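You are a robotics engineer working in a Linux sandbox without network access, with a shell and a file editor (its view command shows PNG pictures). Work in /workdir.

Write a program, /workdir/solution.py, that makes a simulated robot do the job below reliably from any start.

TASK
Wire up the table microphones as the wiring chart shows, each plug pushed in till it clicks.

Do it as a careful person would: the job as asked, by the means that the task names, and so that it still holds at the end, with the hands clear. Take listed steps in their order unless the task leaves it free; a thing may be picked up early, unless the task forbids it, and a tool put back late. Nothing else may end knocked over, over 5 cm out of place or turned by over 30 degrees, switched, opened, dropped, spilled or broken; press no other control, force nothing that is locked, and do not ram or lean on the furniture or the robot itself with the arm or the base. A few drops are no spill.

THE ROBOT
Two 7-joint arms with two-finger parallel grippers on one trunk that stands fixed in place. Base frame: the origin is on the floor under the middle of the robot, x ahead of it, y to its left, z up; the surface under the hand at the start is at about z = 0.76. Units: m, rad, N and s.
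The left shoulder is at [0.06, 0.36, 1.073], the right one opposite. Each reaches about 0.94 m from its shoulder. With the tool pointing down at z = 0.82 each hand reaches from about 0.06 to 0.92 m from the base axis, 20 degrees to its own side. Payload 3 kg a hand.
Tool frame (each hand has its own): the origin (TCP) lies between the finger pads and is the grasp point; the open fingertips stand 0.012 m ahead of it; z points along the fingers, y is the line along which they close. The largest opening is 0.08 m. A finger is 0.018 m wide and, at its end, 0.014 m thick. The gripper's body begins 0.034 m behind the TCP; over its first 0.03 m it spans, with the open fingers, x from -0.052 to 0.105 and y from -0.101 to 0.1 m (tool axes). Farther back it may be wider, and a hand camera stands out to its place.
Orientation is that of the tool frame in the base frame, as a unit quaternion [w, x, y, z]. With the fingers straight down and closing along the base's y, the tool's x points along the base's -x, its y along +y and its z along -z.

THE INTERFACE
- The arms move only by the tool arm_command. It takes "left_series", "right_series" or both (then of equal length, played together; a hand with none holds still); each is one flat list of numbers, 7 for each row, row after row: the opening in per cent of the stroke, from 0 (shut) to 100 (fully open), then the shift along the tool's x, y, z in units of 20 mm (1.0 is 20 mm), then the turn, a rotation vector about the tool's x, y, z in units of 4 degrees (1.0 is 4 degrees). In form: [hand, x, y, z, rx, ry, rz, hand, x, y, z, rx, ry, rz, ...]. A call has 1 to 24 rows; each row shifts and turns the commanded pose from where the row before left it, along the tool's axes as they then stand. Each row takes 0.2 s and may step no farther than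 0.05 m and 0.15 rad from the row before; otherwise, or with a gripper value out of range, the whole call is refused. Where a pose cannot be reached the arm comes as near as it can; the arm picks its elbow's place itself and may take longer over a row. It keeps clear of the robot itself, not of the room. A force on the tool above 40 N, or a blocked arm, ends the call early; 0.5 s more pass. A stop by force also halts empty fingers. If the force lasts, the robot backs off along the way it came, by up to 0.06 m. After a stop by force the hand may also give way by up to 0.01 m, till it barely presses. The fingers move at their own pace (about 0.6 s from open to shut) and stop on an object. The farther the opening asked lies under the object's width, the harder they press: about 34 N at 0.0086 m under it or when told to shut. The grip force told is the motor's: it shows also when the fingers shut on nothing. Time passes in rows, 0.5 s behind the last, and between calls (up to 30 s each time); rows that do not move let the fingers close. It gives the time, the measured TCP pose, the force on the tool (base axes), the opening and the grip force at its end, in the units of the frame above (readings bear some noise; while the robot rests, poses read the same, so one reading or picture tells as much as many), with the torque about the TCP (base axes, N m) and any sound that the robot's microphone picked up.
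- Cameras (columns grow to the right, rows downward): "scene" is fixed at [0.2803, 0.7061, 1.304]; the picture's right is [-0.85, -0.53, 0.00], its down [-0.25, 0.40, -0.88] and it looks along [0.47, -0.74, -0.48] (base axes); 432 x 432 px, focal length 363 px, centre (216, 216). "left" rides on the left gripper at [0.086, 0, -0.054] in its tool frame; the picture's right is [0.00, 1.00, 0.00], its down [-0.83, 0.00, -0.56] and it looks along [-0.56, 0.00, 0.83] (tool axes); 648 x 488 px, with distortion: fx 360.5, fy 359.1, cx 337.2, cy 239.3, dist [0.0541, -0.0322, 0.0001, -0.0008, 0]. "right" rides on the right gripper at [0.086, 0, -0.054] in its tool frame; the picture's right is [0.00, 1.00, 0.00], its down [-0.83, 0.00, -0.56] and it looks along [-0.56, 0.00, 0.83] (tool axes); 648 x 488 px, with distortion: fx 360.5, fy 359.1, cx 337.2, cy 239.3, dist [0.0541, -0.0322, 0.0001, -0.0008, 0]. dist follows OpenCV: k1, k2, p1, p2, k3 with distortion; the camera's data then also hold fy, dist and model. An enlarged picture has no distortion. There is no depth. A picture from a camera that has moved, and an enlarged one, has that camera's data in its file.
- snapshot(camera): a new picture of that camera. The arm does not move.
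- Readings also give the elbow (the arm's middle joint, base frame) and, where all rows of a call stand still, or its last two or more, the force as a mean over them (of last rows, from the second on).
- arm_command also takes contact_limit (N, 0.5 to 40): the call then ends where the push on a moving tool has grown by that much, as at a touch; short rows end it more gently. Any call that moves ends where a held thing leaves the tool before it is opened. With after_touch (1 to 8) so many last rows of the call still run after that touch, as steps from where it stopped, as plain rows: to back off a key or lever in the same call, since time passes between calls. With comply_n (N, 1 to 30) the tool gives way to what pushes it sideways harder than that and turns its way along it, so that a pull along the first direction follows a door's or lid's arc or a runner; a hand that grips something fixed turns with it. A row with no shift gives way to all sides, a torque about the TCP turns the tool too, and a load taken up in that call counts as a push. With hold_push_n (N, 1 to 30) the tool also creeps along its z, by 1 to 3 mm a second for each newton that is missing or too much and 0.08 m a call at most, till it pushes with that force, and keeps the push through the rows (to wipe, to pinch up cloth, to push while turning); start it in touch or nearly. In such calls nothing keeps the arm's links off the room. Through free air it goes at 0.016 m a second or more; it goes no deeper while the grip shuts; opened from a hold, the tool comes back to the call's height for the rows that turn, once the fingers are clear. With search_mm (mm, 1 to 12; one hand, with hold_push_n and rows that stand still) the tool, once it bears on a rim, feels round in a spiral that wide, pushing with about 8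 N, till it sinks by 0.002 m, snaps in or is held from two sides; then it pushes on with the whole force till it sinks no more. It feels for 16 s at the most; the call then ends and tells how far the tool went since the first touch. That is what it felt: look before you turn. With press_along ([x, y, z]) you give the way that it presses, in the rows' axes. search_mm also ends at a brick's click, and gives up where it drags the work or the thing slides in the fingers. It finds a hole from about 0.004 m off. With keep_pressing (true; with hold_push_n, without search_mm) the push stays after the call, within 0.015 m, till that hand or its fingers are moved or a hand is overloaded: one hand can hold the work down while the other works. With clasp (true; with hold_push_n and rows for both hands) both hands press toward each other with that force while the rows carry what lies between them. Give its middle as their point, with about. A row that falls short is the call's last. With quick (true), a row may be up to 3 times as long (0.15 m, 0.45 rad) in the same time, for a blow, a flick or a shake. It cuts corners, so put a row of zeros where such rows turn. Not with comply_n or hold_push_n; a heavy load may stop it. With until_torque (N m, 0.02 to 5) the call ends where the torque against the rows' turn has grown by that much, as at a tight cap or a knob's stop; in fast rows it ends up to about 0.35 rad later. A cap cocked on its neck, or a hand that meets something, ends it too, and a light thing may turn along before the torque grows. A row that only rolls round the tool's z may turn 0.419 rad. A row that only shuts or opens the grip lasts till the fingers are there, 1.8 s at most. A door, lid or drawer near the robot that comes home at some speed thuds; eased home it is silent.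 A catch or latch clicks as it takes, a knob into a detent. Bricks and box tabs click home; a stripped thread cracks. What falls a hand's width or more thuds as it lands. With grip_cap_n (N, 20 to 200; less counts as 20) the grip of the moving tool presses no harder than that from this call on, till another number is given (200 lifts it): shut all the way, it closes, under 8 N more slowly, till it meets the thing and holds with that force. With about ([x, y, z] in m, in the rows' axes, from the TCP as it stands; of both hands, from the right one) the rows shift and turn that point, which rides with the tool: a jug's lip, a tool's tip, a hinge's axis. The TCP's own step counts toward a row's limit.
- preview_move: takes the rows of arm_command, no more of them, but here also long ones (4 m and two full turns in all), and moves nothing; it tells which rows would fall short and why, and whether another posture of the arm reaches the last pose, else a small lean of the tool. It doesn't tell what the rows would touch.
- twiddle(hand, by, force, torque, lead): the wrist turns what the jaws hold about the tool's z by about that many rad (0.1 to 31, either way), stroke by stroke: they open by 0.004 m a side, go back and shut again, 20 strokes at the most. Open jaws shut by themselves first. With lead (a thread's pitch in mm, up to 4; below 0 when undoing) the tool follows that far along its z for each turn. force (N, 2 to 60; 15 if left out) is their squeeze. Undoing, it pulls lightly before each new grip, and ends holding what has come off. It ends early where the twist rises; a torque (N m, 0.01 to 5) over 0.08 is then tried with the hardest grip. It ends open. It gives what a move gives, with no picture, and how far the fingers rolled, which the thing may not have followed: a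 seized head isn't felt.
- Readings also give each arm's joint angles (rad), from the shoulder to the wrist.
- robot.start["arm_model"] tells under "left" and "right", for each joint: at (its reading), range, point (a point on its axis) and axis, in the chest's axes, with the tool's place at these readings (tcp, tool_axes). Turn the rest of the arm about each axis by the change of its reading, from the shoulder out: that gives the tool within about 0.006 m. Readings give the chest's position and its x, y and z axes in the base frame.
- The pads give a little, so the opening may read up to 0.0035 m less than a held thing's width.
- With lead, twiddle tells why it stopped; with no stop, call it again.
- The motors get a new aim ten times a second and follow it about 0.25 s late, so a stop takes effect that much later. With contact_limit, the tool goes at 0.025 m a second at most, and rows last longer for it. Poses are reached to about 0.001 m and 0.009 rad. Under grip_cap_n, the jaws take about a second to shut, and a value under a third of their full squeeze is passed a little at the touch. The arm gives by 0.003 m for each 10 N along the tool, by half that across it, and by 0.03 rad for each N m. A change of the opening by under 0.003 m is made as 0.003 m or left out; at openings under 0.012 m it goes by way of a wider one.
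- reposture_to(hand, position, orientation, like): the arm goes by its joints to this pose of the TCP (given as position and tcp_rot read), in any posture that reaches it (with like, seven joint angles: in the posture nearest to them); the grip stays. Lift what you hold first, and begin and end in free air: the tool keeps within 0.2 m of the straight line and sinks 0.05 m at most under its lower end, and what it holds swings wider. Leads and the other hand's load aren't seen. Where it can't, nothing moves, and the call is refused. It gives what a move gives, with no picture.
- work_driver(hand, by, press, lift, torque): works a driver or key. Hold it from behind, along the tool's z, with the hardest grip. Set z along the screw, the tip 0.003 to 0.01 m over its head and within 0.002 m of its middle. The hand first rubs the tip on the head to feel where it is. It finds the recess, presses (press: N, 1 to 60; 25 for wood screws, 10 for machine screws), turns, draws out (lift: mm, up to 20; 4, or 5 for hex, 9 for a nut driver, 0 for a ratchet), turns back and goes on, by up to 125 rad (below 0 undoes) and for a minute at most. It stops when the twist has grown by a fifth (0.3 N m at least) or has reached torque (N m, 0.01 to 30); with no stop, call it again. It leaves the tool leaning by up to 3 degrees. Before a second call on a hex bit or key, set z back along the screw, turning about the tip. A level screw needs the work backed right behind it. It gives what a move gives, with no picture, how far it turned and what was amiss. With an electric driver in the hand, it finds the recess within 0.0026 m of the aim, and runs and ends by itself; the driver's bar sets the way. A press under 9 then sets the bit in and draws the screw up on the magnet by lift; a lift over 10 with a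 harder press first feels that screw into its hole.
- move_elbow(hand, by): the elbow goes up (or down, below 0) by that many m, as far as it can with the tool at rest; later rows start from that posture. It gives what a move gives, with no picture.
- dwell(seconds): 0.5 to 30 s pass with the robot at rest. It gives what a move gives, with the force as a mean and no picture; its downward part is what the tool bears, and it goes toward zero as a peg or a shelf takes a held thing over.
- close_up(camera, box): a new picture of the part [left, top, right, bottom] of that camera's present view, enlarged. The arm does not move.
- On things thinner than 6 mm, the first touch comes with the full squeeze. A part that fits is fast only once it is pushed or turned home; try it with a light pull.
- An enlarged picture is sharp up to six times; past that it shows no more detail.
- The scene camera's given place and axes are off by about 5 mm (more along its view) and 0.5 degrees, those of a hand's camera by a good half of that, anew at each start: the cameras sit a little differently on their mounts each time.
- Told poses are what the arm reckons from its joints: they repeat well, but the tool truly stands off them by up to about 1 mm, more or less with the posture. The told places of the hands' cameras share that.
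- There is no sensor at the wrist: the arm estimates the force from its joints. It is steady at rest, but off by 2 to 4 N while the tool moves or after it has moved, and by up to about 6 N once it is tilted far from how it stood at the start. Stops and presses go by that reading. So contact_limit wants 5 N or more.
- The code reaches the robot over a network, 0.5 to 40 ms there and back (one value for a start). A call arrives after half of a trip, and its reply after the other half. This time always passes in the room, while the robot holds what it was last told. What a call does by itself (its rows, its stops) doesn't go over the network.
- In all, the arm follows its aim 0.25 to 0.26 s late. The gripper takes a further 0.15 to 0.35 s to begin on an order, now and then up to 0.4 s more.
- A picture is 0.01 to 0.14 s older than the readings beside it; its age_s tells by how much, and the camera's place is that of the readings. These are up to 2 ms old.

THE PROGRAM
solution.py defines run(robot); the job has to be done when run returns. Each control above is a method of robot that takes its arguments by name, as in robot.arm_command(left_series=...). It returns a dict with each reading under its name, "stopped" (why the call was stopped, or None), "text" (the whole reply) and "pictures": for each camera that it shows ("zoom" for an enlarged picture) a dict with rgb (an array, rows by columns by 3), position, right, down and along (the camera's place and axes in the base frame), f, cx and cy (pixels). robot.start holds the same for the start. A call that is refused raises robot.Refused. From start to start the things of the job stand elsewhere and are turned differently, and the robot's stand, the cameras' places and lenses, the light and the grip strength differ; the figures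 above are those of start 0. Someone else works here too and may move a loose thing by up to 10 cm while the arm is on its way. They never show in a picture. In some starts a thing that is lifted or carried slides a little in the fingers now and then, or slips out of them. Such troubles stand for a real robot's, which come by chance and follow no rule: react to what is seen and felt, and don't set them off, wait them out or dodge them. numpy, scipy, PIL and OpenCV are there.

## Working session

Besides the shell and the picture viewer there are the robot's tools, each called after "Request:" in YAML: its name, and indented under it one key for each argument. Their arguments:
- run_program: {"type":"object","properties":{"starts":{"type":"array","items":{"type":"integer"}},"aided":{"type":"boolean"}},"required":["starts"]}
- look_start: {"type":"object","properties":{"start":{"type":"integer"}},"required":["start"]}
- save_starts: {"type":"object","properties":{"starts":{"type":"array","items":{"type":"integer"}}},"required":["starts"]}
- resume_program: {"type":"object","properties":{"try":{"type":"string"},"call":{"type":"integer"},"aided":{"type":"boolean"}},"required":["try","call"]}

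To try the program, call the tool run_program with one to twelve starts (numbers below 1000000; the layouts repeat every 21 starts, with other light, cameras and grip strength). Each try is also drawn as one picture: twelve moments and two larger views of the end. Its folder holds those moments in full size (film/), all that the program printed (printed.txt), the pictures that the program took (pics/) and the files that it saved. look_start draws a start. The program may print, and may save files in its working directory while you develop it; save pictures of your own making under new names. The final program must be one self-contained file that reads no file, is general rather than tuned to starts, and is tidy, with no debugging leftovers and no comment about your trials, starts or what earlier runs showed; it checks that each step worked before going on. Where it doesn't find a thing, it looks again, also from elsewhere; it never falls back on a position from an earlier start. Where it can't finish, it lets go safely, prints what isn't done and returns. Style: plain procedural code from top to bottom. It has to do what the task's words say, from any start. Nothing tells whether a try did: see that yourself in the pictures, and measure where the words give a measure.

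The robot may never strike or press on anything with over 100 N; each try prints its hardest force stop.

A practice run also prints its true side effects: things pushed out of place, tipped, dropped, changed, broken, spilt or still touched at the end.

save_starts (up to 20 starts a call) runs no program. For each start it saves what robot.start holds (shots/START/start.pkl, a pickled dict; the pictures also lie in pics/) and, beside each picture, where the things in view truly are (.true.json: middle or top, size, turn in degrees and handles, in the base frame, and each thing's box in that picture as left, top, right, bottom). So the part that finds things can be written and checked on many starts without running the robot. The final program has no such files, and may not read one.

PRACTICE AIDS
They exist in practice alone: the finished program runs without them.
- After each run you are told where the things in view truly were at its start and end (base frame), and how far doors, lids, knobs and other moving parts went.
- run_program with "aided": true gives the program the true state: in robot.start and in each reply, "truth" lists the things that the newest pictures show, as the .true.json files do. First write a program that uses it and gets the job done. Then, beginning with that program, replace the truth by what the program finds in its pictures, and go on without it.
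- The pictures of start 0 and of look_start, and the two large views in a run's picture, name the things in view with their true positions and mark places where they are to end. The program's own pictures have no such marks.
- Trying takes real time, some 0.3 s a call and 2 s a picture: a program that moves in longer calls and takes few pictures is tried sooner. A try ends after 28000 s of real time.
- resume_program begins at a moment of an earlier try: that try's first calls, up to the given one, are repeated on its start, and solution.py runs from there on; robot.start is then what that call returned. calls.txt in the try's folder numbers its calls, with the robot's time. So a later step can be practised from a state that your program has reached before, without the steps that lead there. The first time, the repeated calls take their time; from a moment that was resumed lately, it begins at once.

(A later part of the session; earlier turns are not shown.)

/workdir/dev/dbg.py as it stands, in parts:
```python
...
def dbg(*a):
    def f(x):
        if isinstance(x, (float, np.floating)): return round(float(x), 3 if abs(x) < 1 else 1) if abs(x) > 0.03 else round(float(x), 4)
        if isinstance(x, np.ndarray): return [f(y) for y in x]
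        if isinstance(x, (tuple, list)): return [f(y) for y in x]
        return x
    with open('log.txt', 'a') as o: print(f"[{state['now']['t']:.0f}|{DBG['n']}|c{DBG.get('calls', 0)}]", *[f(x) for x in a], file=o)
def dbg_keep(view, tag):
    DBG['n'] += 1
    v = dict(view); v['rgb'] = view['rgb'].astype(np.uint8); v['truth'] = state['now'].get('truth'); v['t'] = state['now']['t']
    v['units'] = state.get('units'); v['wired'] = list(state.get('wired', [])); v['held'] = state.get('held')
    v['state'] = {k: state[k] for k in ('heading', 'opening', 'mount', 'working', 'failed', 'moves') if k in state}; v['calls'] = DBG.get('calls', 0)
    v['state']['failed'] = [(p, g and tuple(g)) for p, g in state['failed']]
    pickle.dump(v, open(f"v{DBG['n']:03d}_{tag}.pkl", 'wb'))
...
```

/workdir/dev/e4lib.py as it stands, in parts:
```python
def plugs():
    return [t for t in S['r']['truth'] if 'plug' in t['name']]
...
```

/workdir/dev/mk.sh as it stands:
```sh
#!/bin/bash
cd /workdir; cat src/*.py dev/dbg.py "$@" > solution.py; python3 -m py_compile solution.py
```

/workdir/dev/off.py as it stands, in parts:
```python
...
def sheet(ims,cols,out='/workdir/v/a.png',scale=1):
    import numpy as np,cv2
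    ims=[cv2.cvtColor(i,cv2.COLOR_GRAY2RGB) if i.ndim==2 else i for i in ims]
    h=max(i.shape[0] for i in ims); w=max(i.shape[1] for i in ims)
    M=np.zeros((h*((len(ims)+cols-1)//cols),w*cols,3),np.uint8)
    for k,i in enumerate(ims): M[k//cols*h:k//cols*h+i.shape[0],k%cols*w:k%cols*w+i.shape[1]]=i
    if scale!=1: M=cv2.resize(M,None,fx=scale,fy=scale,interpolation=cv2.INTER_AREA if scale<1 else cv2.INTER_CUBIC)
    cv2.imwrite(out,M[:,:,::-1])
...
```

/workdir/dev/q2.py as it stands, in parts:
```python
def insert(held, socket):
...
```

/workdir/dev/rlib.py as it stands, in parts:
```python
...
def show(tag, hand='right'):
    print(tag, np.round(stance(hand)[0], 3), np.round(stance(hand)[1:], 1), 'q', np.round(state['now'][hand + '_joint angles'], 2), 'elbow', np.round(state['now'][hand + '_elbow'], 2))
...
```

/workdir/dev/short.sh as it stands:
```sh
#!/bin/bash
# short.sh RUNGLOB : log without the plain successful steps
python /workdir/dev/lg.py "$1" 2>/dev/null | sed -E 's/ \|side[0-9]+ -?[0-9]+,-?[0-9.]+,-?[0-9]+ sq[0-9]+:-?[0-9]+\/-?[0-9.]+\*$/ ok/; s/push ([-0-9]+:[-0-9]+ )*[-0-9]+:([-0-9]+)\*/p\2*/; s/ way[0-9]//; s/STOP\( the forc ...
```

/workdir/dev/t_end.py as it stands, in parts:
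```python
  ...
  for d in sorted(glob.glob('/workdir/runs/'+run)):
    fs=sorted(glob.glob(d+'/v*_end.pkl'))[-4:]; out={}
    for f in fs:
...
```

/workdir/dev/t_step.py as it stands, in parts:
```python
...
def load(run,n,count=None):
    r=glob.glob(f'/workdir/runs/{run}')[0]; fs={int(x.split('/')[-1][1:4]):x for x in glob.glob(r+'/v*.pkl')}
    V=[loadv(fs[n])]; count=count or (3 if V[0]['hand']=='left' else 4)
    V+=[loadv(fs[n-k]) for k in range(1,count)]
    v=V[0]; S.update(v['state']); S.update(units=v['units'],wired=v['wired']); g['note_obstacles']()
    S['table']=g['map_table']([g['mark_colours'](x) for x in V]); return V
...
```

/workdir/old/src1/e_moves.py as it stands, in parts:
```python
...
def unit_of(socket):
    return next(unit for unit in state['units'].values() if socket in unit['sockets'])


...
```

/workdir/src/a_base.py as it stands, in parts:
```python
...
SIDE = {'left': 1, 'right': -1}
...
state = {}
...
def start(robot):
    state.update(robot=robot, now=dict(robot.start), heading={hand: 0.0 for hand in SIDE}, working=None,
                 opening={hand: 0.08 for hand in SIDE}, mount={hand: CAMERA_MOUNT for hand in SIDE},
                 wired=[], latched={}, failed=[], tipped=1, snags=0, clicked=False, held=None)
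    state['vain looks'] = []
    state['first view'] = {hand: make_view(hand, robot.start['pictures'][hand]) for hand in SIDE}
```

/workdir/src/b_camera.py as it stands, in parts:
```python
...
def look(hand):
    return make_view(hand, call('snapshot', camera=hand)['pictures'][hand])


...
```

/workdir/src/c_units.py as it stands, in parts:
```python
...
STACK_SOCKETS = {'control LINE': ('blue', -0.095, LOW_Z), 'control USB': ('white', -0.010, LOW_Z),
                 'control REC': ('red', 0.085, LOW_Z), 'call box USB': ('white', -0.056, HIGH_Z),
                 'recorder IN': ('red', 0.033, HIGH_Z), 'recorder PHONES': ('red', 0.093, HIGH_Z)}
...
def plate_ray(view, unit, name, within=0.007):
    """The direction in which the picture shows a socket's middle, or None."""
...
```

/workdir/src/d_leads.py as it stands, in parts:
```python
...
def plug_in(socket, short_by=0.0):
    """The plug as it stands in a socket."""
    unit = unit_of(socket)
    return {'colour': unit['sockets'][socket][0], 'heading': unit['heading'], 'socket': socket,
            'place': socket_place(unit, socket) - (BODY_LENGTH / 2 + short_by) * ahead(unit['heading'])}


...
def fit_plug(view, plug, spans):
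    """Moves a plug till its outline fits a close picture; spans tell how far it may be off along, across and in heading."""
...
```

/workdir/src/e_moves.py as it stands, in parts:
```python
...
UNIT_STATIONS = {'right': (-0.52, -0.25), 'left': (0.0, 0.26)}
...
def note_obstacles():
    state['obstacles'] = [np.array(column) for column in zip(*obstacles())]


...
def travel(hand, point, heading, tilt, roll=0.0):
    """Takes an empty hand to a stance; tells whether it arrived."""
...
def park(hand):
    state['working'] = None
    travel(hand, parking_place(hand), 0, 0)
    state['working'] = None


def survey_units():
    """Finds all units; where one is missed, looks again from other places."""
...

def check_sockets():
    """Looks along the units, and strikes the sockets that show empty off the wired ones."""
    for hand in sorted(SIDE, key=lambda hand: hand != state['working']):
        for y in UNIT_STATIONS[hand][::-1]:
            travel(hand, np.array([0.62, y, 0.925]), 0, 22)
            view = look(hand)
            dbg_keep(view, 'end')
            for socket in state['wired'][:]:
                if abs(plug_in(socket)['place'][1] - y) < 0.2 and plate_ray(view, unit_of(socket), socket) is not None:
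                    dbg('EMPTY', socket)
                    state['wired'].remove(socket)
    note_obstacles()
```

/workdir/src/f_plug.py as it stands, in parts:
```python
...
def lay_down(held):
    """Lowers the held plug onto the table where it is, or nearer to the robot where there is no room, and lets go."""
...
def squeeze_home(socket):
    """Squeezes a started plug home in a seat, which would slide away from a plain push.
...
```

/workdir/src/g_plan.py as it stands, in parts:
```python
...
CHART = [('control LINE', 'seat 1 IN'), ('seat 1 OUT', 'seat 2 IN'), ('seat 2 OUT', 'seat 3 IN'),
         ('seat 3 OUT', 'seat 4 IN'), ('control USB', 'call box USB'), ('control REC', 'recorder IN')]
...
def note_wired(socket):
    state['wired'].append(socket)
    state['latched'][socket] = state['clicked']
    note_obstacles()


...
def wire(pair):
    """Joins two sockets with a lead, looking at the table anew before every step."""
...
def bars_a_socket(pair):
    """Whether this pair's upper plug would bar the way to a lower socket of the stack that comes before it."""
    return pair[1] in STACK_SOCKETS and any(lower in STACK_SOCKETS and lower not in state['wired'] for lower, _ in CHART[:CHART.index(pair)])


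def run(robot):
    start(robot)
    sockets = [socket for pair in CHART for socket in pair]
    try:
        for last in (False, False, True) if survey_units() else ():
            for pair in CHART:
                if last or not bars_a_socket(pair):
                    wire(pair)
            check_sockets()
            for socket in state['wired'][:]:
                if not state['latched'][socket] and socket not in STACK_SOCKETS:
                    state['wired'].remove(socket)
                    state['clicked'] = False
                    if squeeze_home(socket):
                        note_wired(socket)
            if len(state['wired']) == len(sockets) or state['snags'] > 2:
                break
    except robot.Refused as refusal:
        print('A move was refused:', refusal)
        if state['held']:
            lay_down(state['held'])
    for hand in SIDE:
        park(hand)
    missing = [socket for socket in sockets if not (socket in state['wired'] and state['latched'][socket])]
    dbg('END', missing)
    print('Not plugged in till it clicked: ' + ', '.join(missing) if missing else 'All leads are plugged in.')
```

```bash
cd /workdir && python3 - <<'EOF'
def sub(f, a, b):
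    s = open(f).read(); assert s.count(a) == 1, (f, a, s.count(a)); open(f, 'w').write(s.replace(a, b))
s = open('src/e_moves.py').read()
s = s[:s.index('def check_sockets')] + '''def check_sockets():
    """Looks along the units and strikes the sockets that show empty off the wired ones; gives those whose plugs show."""
    shown = set()
    for hand in sorted(SIDE, key=lambda hand: hand != state['working']):
        for y in UNIT_STATIONS[hand][::-1]:
            travel(hand, np.array([0.62, y, 0.925]), 0, 22)
            view = look(hand)
            dbg_keep(view, 'end')
            for socket in [socket for socket in state['wired'] if abs(plug_in(socket)['place'][1] - y) < 0.2]:
                plug = plug_in(socket, -0.004)
                if plate_ray(view, unit_of(socket), socket) is not None:
                    dbg('EMPTY', socket)
                    state['wired'].remove(socket)
                # A white plug does not stand out against a unit's light face.
                elif plug['colour'] == 'white' or fit_plug(view, plug, (0.015, 0.008, 8))['fit'] > 0.3:
                    shown.add(socket)
    note_obstacles()
    return shown
'''
open('src/e_moves.py', 'w').write(s)
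s = open('src/g_plan.py').read()
s = s[:s.index('def run(robot)')] + '''def squeeze_unlatched():
    """Squeezes those plugs in the seats again that were not heard to click."""
    for socket in state['wired'][:]:
        if not state['latched'][socket] and socket not in STACK_SOCKETS:
            state['wired'].remove(socket)
            state['clicked'] = False
            if squeeze_home(socket):
                note_wired(socket)


def run(robot):
    start(robot)
    sockets, shown = [socket for pair in CHART for socket in pair], set()
    try:
        for last in (False, False, True) if survey_units() else ():
            for pair in CHART:
                if last or not bars_a_socket(pair):
                    wire(pair)
            squeeze_unlatched()
            shown = check_sockets()
            if len(state['wired']) == len(sockets) or state['snags'] > 2:
                break
    except robot.Refused as refusal:
        print('A move was refused:', refusal)
        if state['held']:
            lay_down(state['held'])
    for hand in SIDE:
        park(hand)
    missing = [socket for socket in sockets if not (socket in state['wired'] and socket in shown and state['latched'][socket])]
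    dbg('END', missing)
    print('Not both heard to click and seen in place: ' + ', '.join(missing) if missing else 'All leads are plugged in.')
'''
open('src/g_plan.py', 'w').write(s)
EOF
dev/mk.sh
```

```text
(no output)
```

Request:
run_program:
  starts: [183,20,204,41,170,177,180,182]

```text
start 183: the program ran to its end; ended at 1110 s after 756 calls; force stops 2, the hardest at 40 N; side effects: none; picture: runs/069_start183/film.png
truly, at the start (base frame, m): red audio lead middle [0.682, 0.146, 0.764]; red audio plug middle [0.67, 0.311, 0.767], turned 5.0 degrees; red audio plug middle [0.693, -0.018, 0.766], turned -176.0 degrees; white usb lead middle [0.719, 0.071, 0.764]; white usb plug middle [0.665, 0.222, 0.767], turned 26.0 degrees; white usb plug middle [0.762, -0.085, 0.766], turned -164.0 degrees; blue network lead middle [0.684, 0.266, 0.764]; blue network plug middle [0.689, 0.431, 0.766], turned -2.0 degrees; blue network plug middle [0.673, 0.102, 0.768], turned 173.0 degrees; blue network lead middle [0.581, -0.267, 0.764]; blue network plug middle [0.565, -0.105, 0.766], turned 8.0 degrees; blue network plug middle [0.547, -0.419, 0.766], turned 146.0 degrees; blue network lead middle [0.606, -0.346, 0.764]; blue network plug middle [0.665, -0.198, 0.766], turned -32.0 degrees; blue network plug middle [0.598, -0.508, 0.766], turned -176.0 degrees; blue network lead middle [0.689, -0.256, 0.763]
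truly, at the end (base frame, m): red audio lead middle [0.683, 0.294, 0.802]; red audio plug middle [0.773, 0.283, 0.84], turned -85.0 degrees; red audio plug middle [0.768, 0.334, 0.784], turned -84.0 degrees; white usb lead middle [0.692, 0.201, 0.804]; white usb plug middle [0.779, 0.194, 0.84], turned -85.0 degrees; white usb plug middle [0.775, 0.239, 0.784], turned -84.0 degrees; blue network lead middle [0.714, 0.078, 0.774]; blue network plug middle [0.787, 0.066, 0.784], turned -89.0 degrees; blue network plug middle [0.785, 0.155, 0.784], turned -84.0 degrees; blue network lead middle [0.709, -0.196, 0.773]; blue network plug middle [0.796, -0.157, 0.784], turned -93.0 degrees; blue network plug middle [0.799, -0.248, 0.784], turned -90.0 degrees; blue network lead middle [0.723, -0.359, 0.774]; blue network plug middle [0.797, -0.311, 0.784], turned -95.0 degrees; blue network plug middle [0.823, -0.408, 0.785], turned -86.0 degrees; blue network lead middle [0.705, -0.042, 0.773]
All leads are plugged in.

start 20: the program ran to its end; ended at 1370 s after 872 calls; force stops 2, the hardest at 47 N; side effects: none; picture: runs/069_start20/film.png
truly, at the start (base frame, m): red audio lead middle [0.61, 0.317, 0.763]; red audio plug middle [0.606, 0.482, 0.766], turned 1.0 degrees; red audio plug middle [0.614, 0.152, 0.766], turned -179.0 degrees; white usb lead middle [0.652, 0.215, 0.763]; white usb plug middle [0.66, 0.377, 0.766], turned -3.0 degrees; white usb plug middle [0.644, 0.053, 0.766], turned 177.0 degrees; blue network lead middle [0.713, 0.13, 0.763]; blue network plug middle [0.677, 0.29, 0.766], turned 13.0 degrees; blue network plug middle [0.75, -0.031, 0.766], turned -167.0 degrees; blue network lead middle [0.601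, -0.245, 0.763]; blue network plug middle [0.603, -0.081, 0.766], turned -1.0 degrees; blue network plug middle [0.599, -0.41, 0.766], turned 179.0 degrees; blue network lead middle [0.704, -0.184, 0.763]; blue network plug middle [0.652, -0.028, 0.766], turned 18.0 degrees; blue network plug middle [0.755, -0.34, 0.766], turned -162.0 degrees; blue network lead middle [0.71, -0.284, 0.764]
truly, at the end (base frame, m): red audio lead middle [0.659, 0.335, 0.802]; red audio plug middle [0.749, 0.324, 0.84], turned -85.0 degrees; red audio plug middle [0.745, 0.375, 0.784], turned -85.0 degrees; white usb lead middle [0.668, 0.243, 0.804]; white usb plug middle [0.755, 0.235, 0.84], turned -86.0 degrees; white usb plug middle [0.751, 0.28, 0.784], turned -83.0 degrees; blue network lead middle [0.692, 0.15, 0.774]; blue network plug middle [0.76, 0.197, 0.784], turned -87.0 degrees; blue network plug middle [0.794, 0.116, 0.784], turned -88.0 degrees; blue network lead middle [0.709, -0.141, 0.773]; blue network plug middle [0.791, -0.096, 0.784], turned -95.0 degrees; blue network plug middle [0.801, -0.196, 0.784], turned -88.0 degrees; blue network lead middle [0.704, 0.015, 0.773]; blue network plug middle [0.793, 0.052, 0.784], turned -90.0 degrees; blue network plug middle [0.794, -0.033, 0.784], turned -91.0 degrees; blue network lead middle [0.723, -0.3, 0.773]
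All leads are plugged in.

start 204: the program ran to its end; ended at 1183 s after 796 calls; force stops 6, the hardest at 50 N; side effects: none; picture: runs/069_start204/film.png
truly, at the start (base frame, m): red audio lead middle [0.682, 0.146, 0.764]; red audio plug middle [0.67, 0.311, 0.767], turned 5.0 degrees; red audio plug middle [0.693, -0.018, 0.766], turned -176.0 degrees; white usb lead middle [0.719, 0.071, 0.764]; white usb plug middle [0.665, 0.222, 0.767], turned 26.0 degrees; white usb plug middle [0.762, -0.085, 0.766], turned -164.0 degrees; blue network lead middle [0.684, 0.266, 0.764]; blue network plug middle [0.689, 0.431, 0.766], turned -2.0 degrees; blue network plug middle [0.673, 0.102, 0.768], turned 173.0 degrees; blue network lead middle [0.581, -0.267, 0.764]; blue network plug middle [0.565, -0.105, 0.766], turned 8.0 degrees; blue network plug middle [0.547, -0.419, 0.766], turned 146.0 degrees; blue network lead middle [0.606, -0.346, 0.764]; blue network plug middle [0.665, -0.198, 0.766], turned -32.0 degrees; blue network plug middle [0.598, -0.508, 0.766], turned -176.0 degrees; blue network lead middle [0.689, -0.256, 0.763]
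truly, at the end (base frame, m): red audio lead middle [0.683, 0.294, 0.802]; red audio plug middle [0.773, 0.283, 0.84], turned -85.0 degrees; white usb lead middle [0.692, 0.202, 0.802]; white usb plug middle [0.779, 0.194, 0.84], turned -85.0 degrees; white usb plug middle [0.774, 0.238, 0.784], turned -82.0 degrees; blue network lead middle [0.709, 0.08, 0.774]; blue network plug middle [0.781, 0.064, 0.784], turned -87.0 degrees; blue network plug middle [0.785, 0.155, 0.784], turned -84.0 degrees; blue network lead middle [0.711, -0.196, 0.773]; blue network plug middle [0.799, -0.158, 0.784], turned -93.0 degrees; blue network plug middle [0.8, -0.248, 0.784], turned -90.0 degrees; blue network lead middle [0.721, -0.359, 0.773]; blue network plug middle [0.798, -0.311, 0.784], turned -95.0 degrees; blue network plug middle [0.818, -0.409, 0.784], turned -85.0 degrees; blue network lead middle [0.702, -0.048, 0.773]; blue network plug middle [0.782, 0.0, 0.784], turned -88.0 degrees
All leads are plugged in.

start 41: the program ran to its end; ended at 1090 s after 748 calls; force stops 3, the hardest at 65 N; side effects: none; picture: runs/069_start41/film.png
truly, at the start (base frame, m): red audio lead middle [0.61, 0.317, 0.763]; red audio plug middle [0.606, 0.482, 0.766], turned 1.0 degrees; red audio plug middle [0.614, 0.152, 0.766], turned -179.0 degrees; white usb lead middle [0.652, 0.215, 0.763]; white usb plug middle [0.66, 0.377, 0.766], turned -3.0 degrees; white usb plug middle [0.644, 0.053, 0.766], turned 177.0 degrees; blue network lead middle [0.713, 0.13, 0.763]; blue network plug middle [0.677, 0.29, 0.766], turned 13.0 degrees; blue network plug middle [0.75, -0.031, 0.766], turned -167.0 degrees; blue network lead middle [0.601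, -0.245, 0.763]; blue network plug middle [0.603, -0.081, 0.766], turned -1.0 degrees; blue network plug middle [0.599, -0.41, 0.766], turned 179.0 degrees; blue network lead middle [0.704, -0.184, 0.763]; blue network plug middle [0.652, -0.028, 0.766], turned 18.0 degrees; blue network plug middle [0.755, -0.34, 0.766], turned -162.0 degrees; blue network lead middle [0.71, -0.284, 0.764]
truly, at the end (base frame, m): red audio lead middle [0.661, 0.335, 0.801]; red audio plug middle [0.75, 0.324, 0.84], turned -85.0 degrees; red audio plug middle [0.747, 0.376, 0.784], turned -85.0 degrees; white usb lead middle [0.669, 0.246, 0.804]; white usb plug middle [0.752, 0.281, 0.784], turned -85.0 degrees; white usb plug middle [0.756, 0.235, 0.84], turned -86.0 degrees; blue network lead middle [0.689, 0.141, 0.773]; blue network plug middle [0.761, 0.197, 0.784], turned -88.0 degrees; blue network plug middle [0.791, 0.117, 0.784], turned -88.0 degrees; blue network lead middle [0.707, -0.139, 0.773]; blue network plug middle [0.791, -0.096, 0.784], turned -95.0 degrees; blue network plug middle [0.798, -0.195, 0.784], turned -90.0 degrees; blue network lead middle [0.703, 0.016, 0.773]; blue network plug middle [0.791, 0.054, 0.784], turned -92.0 degrees; blue network plug middle [0.793, -0.034, 0.784], turned -90.0 degrees; blue network lead middle [0.721, -0.298, 0.773]
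All leads are plugged in.

start 170: the program ran to its end; ended at 1163 s after 782 calls; force stops 2, the hardest at 51 N; side effects: none; picture: runs/069_start170/film.png
truly, at the start (base frame, m): red audio lead middle [0.627, -0.005, 0.763]; red audio plug middle [0.613, 0.159, 0.766], turned 5.0 degrees; red audio plug middle [0.64, -0.169, 0.766], turned -175.0 degrees; white usb lead middle [0.654, 0.076, 0.763]; white usb plug middle [0.662, 0.238, 0.766], turned -3.0 degrees; white usb plug middle [0.646, -0.086, 0.766], turned 177.0 degrees; blue network lead middle [0.699, 0.061, 0.763]; blue network plug middle [0.701, 0.225, 0.766], turned -1.0 degrees; blue network plug middle [0.698, -0.104, 0.766], turned 179.0 degrees; blue network lead middle [0.664, -0.371, 0.764]; blue network plug middle [0.722, -0.217, 0.766], turned -20.0 degrees; blue network plug middle [0.606, -0.525, 0.767], turned 160.0 degrees; blue network lead middle [0.628, -0.4, 0.763]; blue network plug middle [0.602, -0.238, 0.766], turned 9.0 degrees; blue network plug middle [0.654, -0.563, 0.766], turned -171.0 degrees; blue network lead middle [0.763, -0.452, 0.763]
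truly, at the end (base frame, m): red audio lead middle [0.667, 0.13, 0.801]; red audio plug middle [0.758, 0.122, 0.84], turned -82.0 degrees; red audio plug middle [0.75, 0.173, 0.784], turned -82.0 degrees; white usb lead middle [0.681, 0.038, 0.803]; white usb plug middle [0.768, 0.034, 0.84], turned -83.0 degrees; white usb plug middle [0.762, 0.079, 0.784], turned -82.0 degrees; blue network lead middle [0.695, -0.056, 0.773]; blue network plug middle [0.776, -0.005, 0.784], turned -83.0 degrees; blue network plug middle [0.792, -0.083, 0.784], turned -89.0 degrees; blue network lead middle [0.708, -0.513, 0.773]; blue network plug middle [0.807, -0.564, 0.784], turned -88.0 degrees; blue network plug middle [0.783, -0.464, 0.784], turned -92.0 degrees; blue network lead middle [0.706, -0.346, 0.773]; blue network plug middle [0.801, -0.308, 0.784], turned -88.0 degrees; blue network plug middle [0.785, -0.401, 0.784], turned -89.0 degrees; blue network lead middle [0.706, -0.195, 0.773]
All leads are plugged in.

start 177: the program ran to its end; ended at 1156 s after 741 calls; force stops 5, the hardest at 62 N; side effects: none; picture: runs/069_start177/film.png
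truly, at the start (base frame, m): red audio lead middle [0.668, -0.048, 0.765]; red audio plug middle [0.625, 0.112, 0.766], turned 13.0 degrees; red audio plug middle [0.697, -0.21, 0.766], turned -178.0 degrees; white usb lead middle [0.7, 0.06, 0.763]; white usb plug middle [0.645, 0.213, 0.766], turned 20.0 degrees; white usb plug middle [0.755, -0.093, 0.766], turned -160.0 degrees; blue network lead middle [0.671, 0.009, 0.764]; blue network plug middle [0.696, 0.171, 0.767], turned -8.0 degrees; blue network plug middle [0.646, -0.154, 0.766], turned 174.0 degrees; blue network lead middle [0.606, -0.403, 0.763]; blue network plug middle [0.6, -0.238, 0.766], turned 2.0 degrees; blue network plug middle [0.612, -0.567, 0.766], turned -178.0 degrees; blue network lead middle [0.746, -0.366, 0.763]; blue network plug middle [0.751, -0.202, 0.766], turned -2.0 degrees; blue network plug middle [0.741, -0.531, 0.766], turned 178.0 degrees; blue network lead middle [0.731, -0.436, 0.765]
truly, at the end (base frame, m): red audio lead middle [0.723, 0.215, 0.803]; red audio plug middle [0.81, 0.189, 0.84], turned -96.0 degrees; red audio plug middle [0.814, 0.241, 0.784], turned -95.0 degrees; white usb lead middle [0.714, 0.124, 0.804]; white usb plug middle [0.799, 0.101, 0.84], turned -97.0 degrees; white usb plug middle [0.803, 0.146, 0.784], turned -93.0 degrees; blue network lead middle [0.722, -0.009, 0.774]; blue network plug middle [0.796, -0.034, 0.784], turned -90.0 degrees; blue network plug middle [0.798, 0.061, 0.784], turned -93.0 degrees; blue network lead middle [0.712, -0.299, 0.773]; blue network plug middle [0.795, -0.253, 0.784], turned -95.0 degrees; blue network plug middle [0.804, -0.352, 0.784], turned -84.0 degrees; blue network lead middle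 [0.709, -0.138, 0.773]; blue network plug middle [0.797, -0.097, 0.784], turned -91.0 degrees; blue network plug middle [0.798, -0.191, 0.784], turned -90.0 degrees; blue network lead middle [0.706, -0.452, 0.773]
All leads are plugged in.

start 180: the program ran to its end; ended at 955 s after 640 calls; force stops 4, the hardest at 62 N; side effects: none; picture: runs/069_start180/film.png
truly, at the start (base frame, m): red audio lead middle [0.622, 0.242, 0.763]; red audio plug middle [0.649, 0.404, 0.766], turned -21.0 degrees; red audio plug middle [0.621, 0.078, 0.766], turned 177.0 degrees; white usb lead middle [0.656, 0.179, 0.763]; white usb plug middle [0.665, 0.342, 0.766], turned -5.0 degrees; white usb plug middle [0.655, 0.016, 0.766], turned -180.0 degrees; blue network lead middle [0.726, 0.277, 0.763]; blue network plug middle [0.698, 0.439, 0.766], turned 10.0 degrees; blue network plug middle [0.754, 0.115, 0.766], turned -170.0 degrees; blue network lead middle [0.599, -0.274, 0.763]; blue network plug middle [0.613, -0.111, 0.766], turned -5.0 degrees; blue network plug middle [0.584, -0.438, 0.766], turned 175.0 degrees; blue network lead middle [0.724, -0.146, 0.763]; blue network plug middle [0.698, 0.015, 0.766], turned 4.0 degrees; blue network plug middle [0.757, -0.306, 0.766], turned -170.0 degrees; blue network lead middle [0.72, -0.22, 0.764]
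truly, at the end (base frame, m): red audio lead middle [0.677, 0.342, 0.801]; red audio plug middle [0.768, 0.338, 0.84], turned -79.0 degrees; red audio plug middle [0.758, 0.389, 0.784], turned -79.0 degrees; white usb lead middle [0.694, 0.252, 0.803]; white usb plug middle [0.782, 0.251, 0.84], turned -81.0 degrees; white usb plug middle [0.774, 0.295, 0.784], turned -78.0 degrees; blue network lead middle [0.702, 0.153, 0.773]; blue network plug middle [0.791, 0.212, 0.784], turned -80.0 degrees; blue network plug middle [0.79, 0.116, 0.784], turned -88.0 degrees; blue network lead middle [0.724, -0.148, 0.773]; blue network plug middle [0.798, -0.099, 0.784], turned -90.0 degrees; blue network plug middle [0.827, -0.197, 0.784], turned -90.0 degrees; blue network lead middle [0.713, 0.024, 0.775]; blue network plug middle [0.796, -0.036, 0.784], turned -89.0 degrees; blue network plug middle [0.79, 0.053, 0.784], turned -91.0 degrees; blue network lead middle [0.731, -0.297, 0.773]
All leads are plugged in.

start 182: the program ran to its end; ended at 1034 s after 679 calls; force stops 1, the hardest at 40 N; side effects: none; picture: runs/069_start182/film.png
truly, at the start (base frame, m): red audio lead middle [0.634, 0.023, 0.763]; red audio plug middle [0.599, 0.185, 0.766], turned 12.0 degrees; red audio plug middle [0.669, -0.138, 0.766], turned -168.0 degrees; white usb lead middle [0.757, 0.248, 0.763]; white usb plug middle [0.743, 0.41, 0.766], turned 5.0 degrees; white usb plug middle [0.77, 0.086, 0.766], turned -175.0 degrees; blue network lead middle [0.722, 0.008, 0.763]; blue network plug middle [0.713, 0.172, 0.766], turned 3.0 degrees; blue network plug middle [0.73, -0.156, 0.766], turned -177.0 degrees; blue network lead middle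 [0.629, -0.285, 0.763]; blue network plug middle [0.63, -0.12, 0.766], turned 0.0 degrees; blue network plug middle [0.629, -0.449, 0.766], turned 180.0 degrees; blue network lead middle [0.689, -0.388, 0.765]; blue network plug middle [0.736, -0.231, 0.766], turned -17.0 degrees; blue network plug middle [0.649, -0.548, 0.766], turned 167.0 degrees; blue network lead middle [0.685, -0.377, 0.763]
truly, at the end (base frame, m): red audio lead middle [0.708, 0.258, 0.802]; red audio plug middle [0.798, 0.242, 0.84], turned -88.0 degrees; red audio plug middle [0.795, 0.293, 0.784], turned -87.0 degrees; white usb lead middle [0.713, 0.164, 0.802]; white usb plug middle [0.799, 0.153, 0.84], turned -89.0 degrees; white usb plug middle [0.797, 0.198, 0.783], turned -86.0 degrees; blue network lead middle [0.73, 0.035, 0.773]; blue network plug middle [0.795, 0.017, 0.784], turned -92.0 degrees; blue network plug middle [0.803, 0.113, 0.784], turned -87.0 degrees; blue network lead middle [0.724, -0.121, 0.774]; blue network plug middle [0.804, -0.148, 0.784], turned -91.0 degrees; blue network plug middle [0.795, -0.048, 0.784], turned -90.0 degrees; blue network lead middle [0.699, -0.383, 0.773]; blue network plug middle [0.811, -0.362, 0.784], turned -92.0 degrees; blue network plug middle [0.755, -0.442, 0.784], turned -90.0 degrees; blue network lead middle [0.718, -0.252, 0.773]
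All leads are plugged in.
```

```bash
cd /workdir && dev/short.sh '069_*' 150 | sed -E 's/ \|CROSS.*//' | grep -vE "^$|c[0-9] @[^ ]+ .*(ok|\*)$" | head -90
```

```text
== 069_start170
[22|7|c16] CLEAR hoist red c10 .64,-.17,-86 L20 > .60,.14,-90 |laid [-0.9, 0.307, -0.036] swing 10.0
[70|11|c42] CLEAR hoist white c11 .65,-.09,-93 L20 > .65,.08,-90 |laid [-0.8, -0.803, 0.705] swing 29.3
[131|15|c68] rake c19 L .72,.17 > .63,.15
[152|18|c78] S1 IN L30 c14 @.70,-.11,-77 t4.9>6.1 ok
[282|35|c167] CLEAR hoist blue c8 .72,-.22,70 R10r > .70,-.81,-90 w15.4 |laid [-0.2, -1.5, 1.4] swing 10.0
[337|41|c198] CLEAR hoist blue c5 .60,-.24,100 R20 > .61,-.36,90 |laid [-1.6, 0.0202, -0.739] swing 20.0
[392|47|c227] hoist blue c12 .75,-.62,-92 R10r > .65,-.68,-90 w15.4 |laid [0.0, 0.468, -0.147] swing 96.6
[531|62|c302] S2 IN R20 c7 @.63,-.38,-90 |landed 7.7 |landed 7.9 |landed 7.7
[587|71|c337] S2 IN R10 c10 @.63,-.38,-90 |landed 7.9 t3.5>4.1>6.3 |side76 -1,0.4,2 STOP40 ok
[1116|137|c746] recorder IN L20 c1 @.60,.40,80 t6.2 p9* |END []
== 069_start177
[34|11|c24] CLEAR hoist red c5 .63,.11,102 L10t > .60,.52,90 |laid [1.3, 0.267, 0.26] swing 163.0
[110|17|c52] CLEAR hoist blue c6 .70,.17,80 L20 > .71,.45,90 |laid [1.9, -1.4, -0.527] swing 125.7
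[178|21|c74] CLEAR hoist white c9 .64,.21,110 L10t > .65,.45,90 |hov 0.39 |laid [1.8, -0.144, -0.116] swing 116.5
[366|42|c179] CLEAR hoist blue c9 .70,-.59,-102 R10t > .65,-.63,-90 |laid [-0.6, 0.394, -0.045] swing 86.2
[434|48|c207] hoist blue c14 .74,-.53,-90 R10r > .69,-.43,-90 |laid [-0.5, -0.769, 1.2] swing 82.4
[679|75|c382] CLEAR hoist blue c9 .65,-.63,-88 R20 > .66,-.79,-90 |laid [0.6, 0.205, -0.604] swing 23.2
[1111|134|c703] recorder IN L20 c0 @.61,.46,100 |sock -4,3,-0 t4.9 p17* |END []
== 069_start180
[25|8|c18] CLEAR hoist red c8 .65,.40,67 L20 > .60,.67,90 |laid [-0.8, 1.2, 0.687] swing 10.0
[71|13|c43] CLEAR hoist white c10 .67,.34,83 L10rt > .65,.61,90 |laid [-0.4, -2.2, -0.541] swing 31.5
[129|18|c66] hoist blue c13 .76,.11,-80 L10r > .61,-.05,-90 |laid [0.2, -1.2, 0.514] swing 56.5
[310|40|c174] CLEAR hoist blue c11 .74,-.38,-84 R10r > .65,-.71,-90 |laid [-2.0, -0.549, 0.8] swing 66.8
[912|116|c606] recorder IN L20 c0 @.60,.60,83 t7.2 p9* |END []
== 069_start182
[20|7|c16] CLEAR hoist white c4 .75,.41,92 L10t > .64,.51,90 |laid [0.7, 0.584, 0.882] swing 95.0
[92|11|c39] CLEAR hoist red c10 .67,-.14,-78 L20 > .60,.25,-90 |laid [-0.3, 0.425, -0.0195] swing 10.0
[141|15|c65] hoist blue c10 .72,.17,88 L10rt > .67,.44,90 |laid [-0.5, -1.1, -0.355] swing 142.9
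[330|36|c170] hoist blue c8 .63,-.12,90 R20 > .60,.18,90 |laid [1.3, -0.113, 0.248] swing 10.1
[536|67|c326] CLEAR hoist blue c9 .65,-.55,-102 R10t > .60,-.77,-90 |laid [-0.9, -0.629, -0.285] swing 68.1
[664|82|c395] rake c5 R .70,-.41 > .65,-.41
[992|130|c645] recorder IN L20 c0 @.61,.51,93 t5.5 p16* |END []
== 069_start183
[34|14|c30] CLEAR hoist white c18 .67,.22,114 L10t > .62,.55,90 |hov 0.40 |laid [-0.2, -1.1, -0.322] swing 117.0
[110|21|c60] CLEAR hoist red c15 .69,-.02,-84 L10r > .60,.29,-90 |laid [-0.1, 1.2, -0.786] swing 37.4
[286|44|c173] CLEAR untw c5 .55,-.42,-123 R10t > .64,-.42,-64
[329|52|c202] CLEAR hoist blue c6 .60,-.51,-84 R10t > .60,-.79,-90 |laid [0.8, -1.6, 1.1] swing 24.0
[382|58|c230] CLEAR hoist blue c8 .64,-.42,-66 R20 > .72,-.76,-90 |laid [-1.9, 1.7, -0.42] swing 10.0
[570|83|c370] hoist blue c7 .72,-.76,-88 R20 > .69,-.53,-90 |laid [0.6, -0.214, 0.421] swing 69.0
[825|116|c541] S4 IN R20 c0 @.61,-.53,-102 t5.5>5.8 |side120 -0,0.6,-1 STOP40* STOP40
[895|124|c594] hoist white c9 .63,.22,-87 L20 > .67,.20,-90 |laid [-1.1, -1.4, 1.8] swing 10.0
[1062|150|c719] recorder IN L20 c0 @.61,.56,86 t3.2 p10* |END []
== 069_start20
[24|8|c18] CLEAR hoist red c9 .60,.48,90 L20 > .60,.64,90 |laid [-0.3, -0.288, -0.68] swing 10.0
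[70|13|c41] CLEAR hoist white c8 .64,.05,-93 L20 > .64,.28,-90 |laid [-1.7, -0.599, 0.703] swing 26.7
[125|18|c66] rake c17 L .72,.14 > .67,.14
[148|22|c78] rake c18 L .68,.14 > .63,.14
[172|26|c90] S1 IN L30b c18 @.72,-.01,-46 t5.9 |side30 1,-1.2,0 STOP43 |side31 8,-0.2,1 STOP47*
[255|35|c152] LINE L30 c9 @.67,.30,54 |landed 8.8 |landed 8.6 |landed 9.0
[304|43|c185] move c13 .67,.30,54 L20 > .60,.04,-147
[347|48|c211] LINE L30 c4 @.60,.04,-94 |hov 0.22
[373|54|c225] LINE L30b c7 @.60,.04,-94 |hov 0.23
[400|60|c239] rake c11 L .59,.07 > .64,.08
[424|64|c251] LINE L30b c6 @.66,.05,-56 |hov 0.20
[445|70|c263] LINE L30 c9 @.66,.05,-58 |hov 0.21
[466|76|c275] rake c14 L .60,.03 > .62,.08
[489|80|c287] LINE L30 c5 @.65,.06,-68 |hov 0.19
[514|86|c301] LINE L30b c9 @.65,.06,-70 |hov 0.20
[541|92|c315] rake c15 L .63,.13 > .61,.09
[564|96|c327] LINE L30 c4 @.65,.04,-57 |hov 0.27
[637|111|c377] CLEAR hoist blue c9 .73,-.45,-83 R10r > .64,-.64,-90 |laid [-1.0, 0.804, 0.144] swing 53.7
[830|132|c495] hoist blue c9 .60,-.41,-88 R10t > .71,-.64,-90 |laid [0.8, 0.541, 0.258] swing 10.0
[1148|171|c717] CLEAR hoist red c15 .60,.64,90 L20 > .60,.67,90 |laid [0.4, 0.554, -0.096] swing 10.0
[1323|197|c838] recorder IN L20 c0 @.60,.60,80 t7.1 p12* |END []
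== 069_start204
[38|14|c30] CLEAR hoist white c10 .66,.23,114 L10t > .62,.55,90 |hov 0.41 |laid [0.0, 0.581, 0.728] swing 114.7
[114|21|c59] CLEAR hoist red c14 .69,-.02,-84 L20 > .60,.30,-90 |laid [-0.7, 1.3, -0.726] swing 37.3
[289|44|c168] CLEAR untw c6 .55,-.42,-123 R10t > .64,-.41,-63 STOP40
[324|52|c195] CLEAR hoist blue c6 .60,-.51,-84 R10t > .60,-.76,-90 |laid [-0.3, -0.145, 0.053] swing 24.0
[382|58|c225] CLEAR hoist blue c7 .65,-.42,-66 R20 > .72,-.73,-90 |laid [-0.5, -1.1, 0.667] swing 10.0
[548|82|c342] hoist blue c7 .73,-.72,-88 R20 > .70,-.53,-90 |heard: thud STOP( the held thing left the tool; the commanded )
[586|88|c366] hoist blue c8 .72,-.74,-92 R20 > .69,-.53,-90 |laid [1.9, 0.177, -0.144] swing 74.9
[969|132|c631] hoist white c8 .63,.23,-88 L20 > .67,.20,-90 |laid [-1.5, -1.0, 0.755] swing 10.0
[1136|158|c758] recorder IN L20 c0 @.60,.56,87 t4.9 p20* |END []
== 069_start41
[25|8|c18] CLEAR hoist red c9 .61,.48,88 L20 > .62,.64,90 |laid [0.5, 1.1, 1.8] swing 10.0
[71|13|c45] CLEAR hoist white c12 .65,.05,-93 L20 > .72,.60,90 |laid [3.3, -0.214, -0.547] swing 27.4
[141|18|c73] rake c14 L .70,.24 > .66,.23
[301|41|c194] CLEAR hoist blue c10 .73,-.45,-84 R10r > .65,-.61,-90 |laid [0.7, -0.361, -0.253] swing 54.0
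[494|62|c315] hoist blue c9 .60,-.08,90 R20 > .70,-.15,90 |laid [-0.7, -1.3, -1.2] swing 10.0
[777|99|c520] CLEAR hoist red c4 .62,.31,-92 L20 > .60,.35,-90 |laid [-0.8, 0.0018, -0.587] swing 10.0
[819|104|c544] hoist white c8 .73,.61,84 L20 > .65,.57,90 |laid [-1.8, -0.334, -0.227] swing 65.9
[1010|130|c672] recorder IN L20 c0 @.60,.60,80 t-1.4 t-1.8 t-0.8 t1.8 push 3:14 3:19 5:24 |SHOULDERS push 2:20 2:22 3:20 STOP65 |TAP -2.9 25.0 True |E
```

```bash
cd /workdir && cat dev/shm.py dev/strip.py; for r in runs/069_*; do ls $r | grep _end | tr '\n' ' '; echo; done
```

```text
# shm.py cols scale run:n,n,n run:n ...
import sys; sys.path.insert(0,'/workdir/dev')
from off import *
import numpy as np, cv2, os
ims=[]
for a in sys.argv[3:]:
    r,ns=a.split(':')
    for n in ns.split(','):
        f=glob.glob(f'/workdir/runs/*{r}/v{int(n):03d}_*.pkl'); f=sorted(f)[-1]
        v=pickle.load(open(f,'rb')); im=np.ascontiguousarray(v['rgb'][::-1,::-1]); cv2.putText(im,f"{r} {os.path.basename(f)[:-4]} t{v['t']:.0f}",(4,480),0,0.7,(0,255,0),2); ims.append(im)
sheet(ims,int(sys.argv[1]),scale=float(sys.argv[2]))
# strip.py : builds the final solution.py from src/ without the debugging statements
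import ast, glob, re
src = ''.join(open(f).read() for f in sorted(glob.glob('/workdir/src/*.py')))
out = []
for line in src.split('\n'):
    t = line.strip()
    if re.match(r"(for \w+ in \w+: )?dbg(_\w+)?\(", t) or t == 'was = dict(unit)':
        continue
    out.append(line)
text = '\n'.join(out)
assert 'dbg' not in text, [l for l in out if 'dbg' in l]
ast.parse(text)
open('/workdir/solution.py', 'w').write(text)
print(len(out), 'lines; longest', max(map(len, out)))
v141_end.pkl v142_end.pkl v143_end.pkl v144_end.pkl 
v138_end.pkl v139_end.pkl v140_end.pkl v141_end.pkl 
v120_end.pkl v121_end.pkl v122_end.pkl v123_end.pkl 
v134_end.pkl v135_end.pkl v136_end.pkl v137_end.pkl 
v154_end.pkl v155_end.pkl v156_end.pkl v157_end.pkl 
v201_end.pkl v202_end.pkl v203_end.pkl v204_end.pkl 
v162_end.pkl v163_end.pkl v164_end.pkl v165_end.pkl 
v135_end.pkl v136_end.pkl v137_end.pkl v138_end.pkl 
```

```bash
cd /workdir && cat > dev/ends.py <<'EOF'
# ends.py RUNGLOB : the four last views of each run, cropped to the sockets
import sys; sys.path.insert(0,'/workdir/dev')
from off import *
import numpy as np, cv2
ims=[]
for d in sorted(glob.glob('/workdir/runs/'+sys.argv[1])):
    vs=sorted((pickle.load(open(f,'rb')) for f in sorted(glob.glob(d+'/v*_end.pkl'))[-4:]),key=lambda v:-v['origin'][1])
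    for v in vs:
        im=np.ascontiguousarray(v['rgb'][::-1,::-1][20:330]); cv2.putText(im,d.split('start')[-1],(4,300),0,1,(0,255,0),2); ims.append(im)
sheet(ims,4,scale=float(sys.argv[2]))
EOF
python3 dev/ends.py '069_*' 0.6 && cp v/a.png v/b.png && python3 dev/shm.py 4 0.6 069_start20:37,45,50,56,66,82,88,98; grep -n "hover\|gripped\|STEP" runs/069_start20/log.txt | awk -F'[][|]' '$2>250 && $2<640' | cut -c1-160; grep -A6 "untw" runs/069_start204/log.txt | cut -c1-260; grep -B5 -A3 "thud" runs/069_start204/log.txt | cut -c1-260
```

```text
45:[255|35|c152]  STEP LINE L30 c9 @0.67,0.30,54 of [[9.2, 'g_up'], [15.7, 'plug'], [15.7, 'rake']]
47:[267|37|c156]   hover left blue fit 0.511 [-1.8, -1.9] 1.5
51:[282|38|c165]   hover left blue fit 0.544 [0.502, 0.628] -0.064
54:[291|39|c172]   hover left blue fit 0.528 [-0.569, -1.3] 0.193
58:[304|43|c185]  STEP move c13 0.67,0.30,54 L20 > 0.60,0.04,-147 of [[12.6, 'plug'], [12.9, 'g_up'], [15.5, 'rake']]
59:[313|44|c187]   hover left blue fit 0.588 [-1.2, -1.7] 1.6
60:[319|44|c193]   gripped 0.0149 [-0.958, 0.0, 14.6] [[0.661, 0.288, 0.78], 56.0, 20.2, 0.069] [-1.1, 0.7, 0.3]
64:[347|48|c211]  STEP LINE L30 c4 @0.60,0.04,-94 of [[3.8, 'g_up']]
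66:[360|50|c215]   hover left blue fit 0.223 [-0.22, -2.6] 4.0
69:[373|54|c225]  STEP LINE L30b c7 @0.60,0.04,-94 of [[7.3, 'g_up'], [11.3, 'rake'], [12.7, 'plug']]
71:[386|56|c229]   hover left blue fit 0.234 [0.812, -0.846] 4.7
74:[400|60|c239]  STEP rake c11 L 0.59,0.07 > 0.64,0.08 of [[11.4, 'rake'], [14.3, 'g_up'], [16.5, 'plug']]
76:[424|64|c251]  STEP LINE L30b c6 @0.66,0.05,-56 of [[5.6, 'g_up']]
78:[436|66|c255]   hover left blue fit 0.204 [-2.9, -0.1] 0.345
80:[445|70|c263]  STEP LINE L30 c9 @0.66,0.05,-58 of [[9.2, 'g_up'], [14.1, 'rake'], [16.1, 'plug']]
82:[458|72|c267]   hover left blue fit 0.215 [-1.6, 1.3] 2.4
84:[466|76|c275]  STEP rake c14 L 0.60,0.03 > 0.62,0.08 of [[13.9, 'rake'], [15.9, 'g_up'], [19.5, 'plug']]
86:[489|80|c287]  STEP LINE L30 c5 @0.65,0.06,-68 of [[5.2, 'g_up']]
88:[502|82|c291]   hover left blue fit 0.19 [-1.5, -2.0] 0.981
91:[514|86|c301]  STEP LINE L30b c9 @0.65,0.06,-70 of [[8.6, 'g_up']]
93:[527|88|c305]   hover left blue fit 0.195 [-1.6, -0.929] 2.2
96:[541|92|c315]  STEP rake c15 L 0.63,0.13 > 0.61,0.09 of [[15.1, 'rake'], [15.6, 'g_up'], [20.4, 'plug']]
98:[564|96|c327]  STEP LINE L30 c4 @0.65,0.04,-57 of [[4.0, 'g_up']]
100:[577|98|c331]   hover left blue fit 0.268 [-1.8, 2.7] 4.8
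102:[585|102|c339]  STEP LINE L30b c8 @0.65,0.04,-57 of [[7.8, 'g_up']]
104:[598|104|c343]   hover left blue fit 0.275 [0.693, -0.309] 9.1
105:[604|104|c349]   gripped 0.015 [-6.8, -0.0, 17.6] [[0.641, 0.047, 0.778], -47.6, 30.1, -0.274] [-0.2, -1.9, 9.4]
117:[637|111|c377]  STEP hoist blue c9 0.73,-0.45,-83 R10r > 0.64,-0.64,-90 of [[9.2, 'lead'], [17.8, 'lead']]
[289|44|c168]  STEP untw c6 0.55,-0.42,-123 R10t > 0.64,-0.41,-63 of [[6.4, 'wist'], [6.9, 'wist'], [14.4, 'lead'], [18.9, 'lead'], [19.6, 'wist']]
[294|45|c170]   hover right blue fit 0.546 [3.7, 5.5] 0.901
[300|45|c175]    stopped right stopped in row 1 (right hand): the force on the tool passed its limit at 40 N (the readings are from after the stop); the commanded pose is now the me [[0.55, -0.413, 0.779], 58.0, 10.1, 0.185]
[300|45|c175]   gripped 0.0152 [-0.042, 0.0, 13.2] [[0.55, -0.413, 0.779], 58.0, 10.1, 0.185] [1.1, -1.4, 2.3]
[324|52|c195]   CROSS 0.604 -0.285 [['blue', [0.598, -0.506], [0, 0]], ['blue', [0.645, -0.419], [1, 1]]]
[324|52|c195] SCAN ['seat 1 OUT', 'seat 2 IN'] [] 2 2 [[2, 34, 0], [2, 21, 0], [2, 34, 1]]
[324|52|c195]   CLEAR
[535|77|c330]      5 [-5.8, -13.7, -0.7] [-2.6, -0.5, 13.4] 11.1 SNAP
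[548|82|c342] SCAN ['seat 2 OUT', 'seat 3 IN'] [] 1 1 [[2, 34, 0], [3, 33, 0]]
[548|82|c342]  STEP hoist blue c7 0.73,-0.72,-88 R20 > 0.70,-0.53,-90 of [[6.8, 'lead'], [11.7, 'rake'], [24.3, 'g_up'], [31.7, 'rake']]
[559|83|c344]   hover right blue fit 0.528 [-2.3, 2.1] -2.6
[566|83|c350]   gripped 0.015 [-0.16, -0.0, 13.6] [[0.725, -0.717, 0.779], -90.9, 20.0, 0.155] [2.0, -0.1, 1.7]
[569|83|c352]    heard: thud
[569|83|c352]    stopped right stopped in row 5 (right hand): the held thing left the tool; the commanded pose is now the measured one [[0.72, -0.695, 0.898], -92.0, 30.2, 0.036]
[571|83|c354]   UNWIND right [0.218, 0.881, -0.773, 1.6, 0.094, 0.721, 1.2] [[0.72, -0.695, 0.908], -92.0, 30.2, 0.036]
[586|88|c366] SCAN ['seat 2 OUT', 'seat 3 IN'] [] 1 1 [[1, 35, 0], [1, 35, 0]]
```

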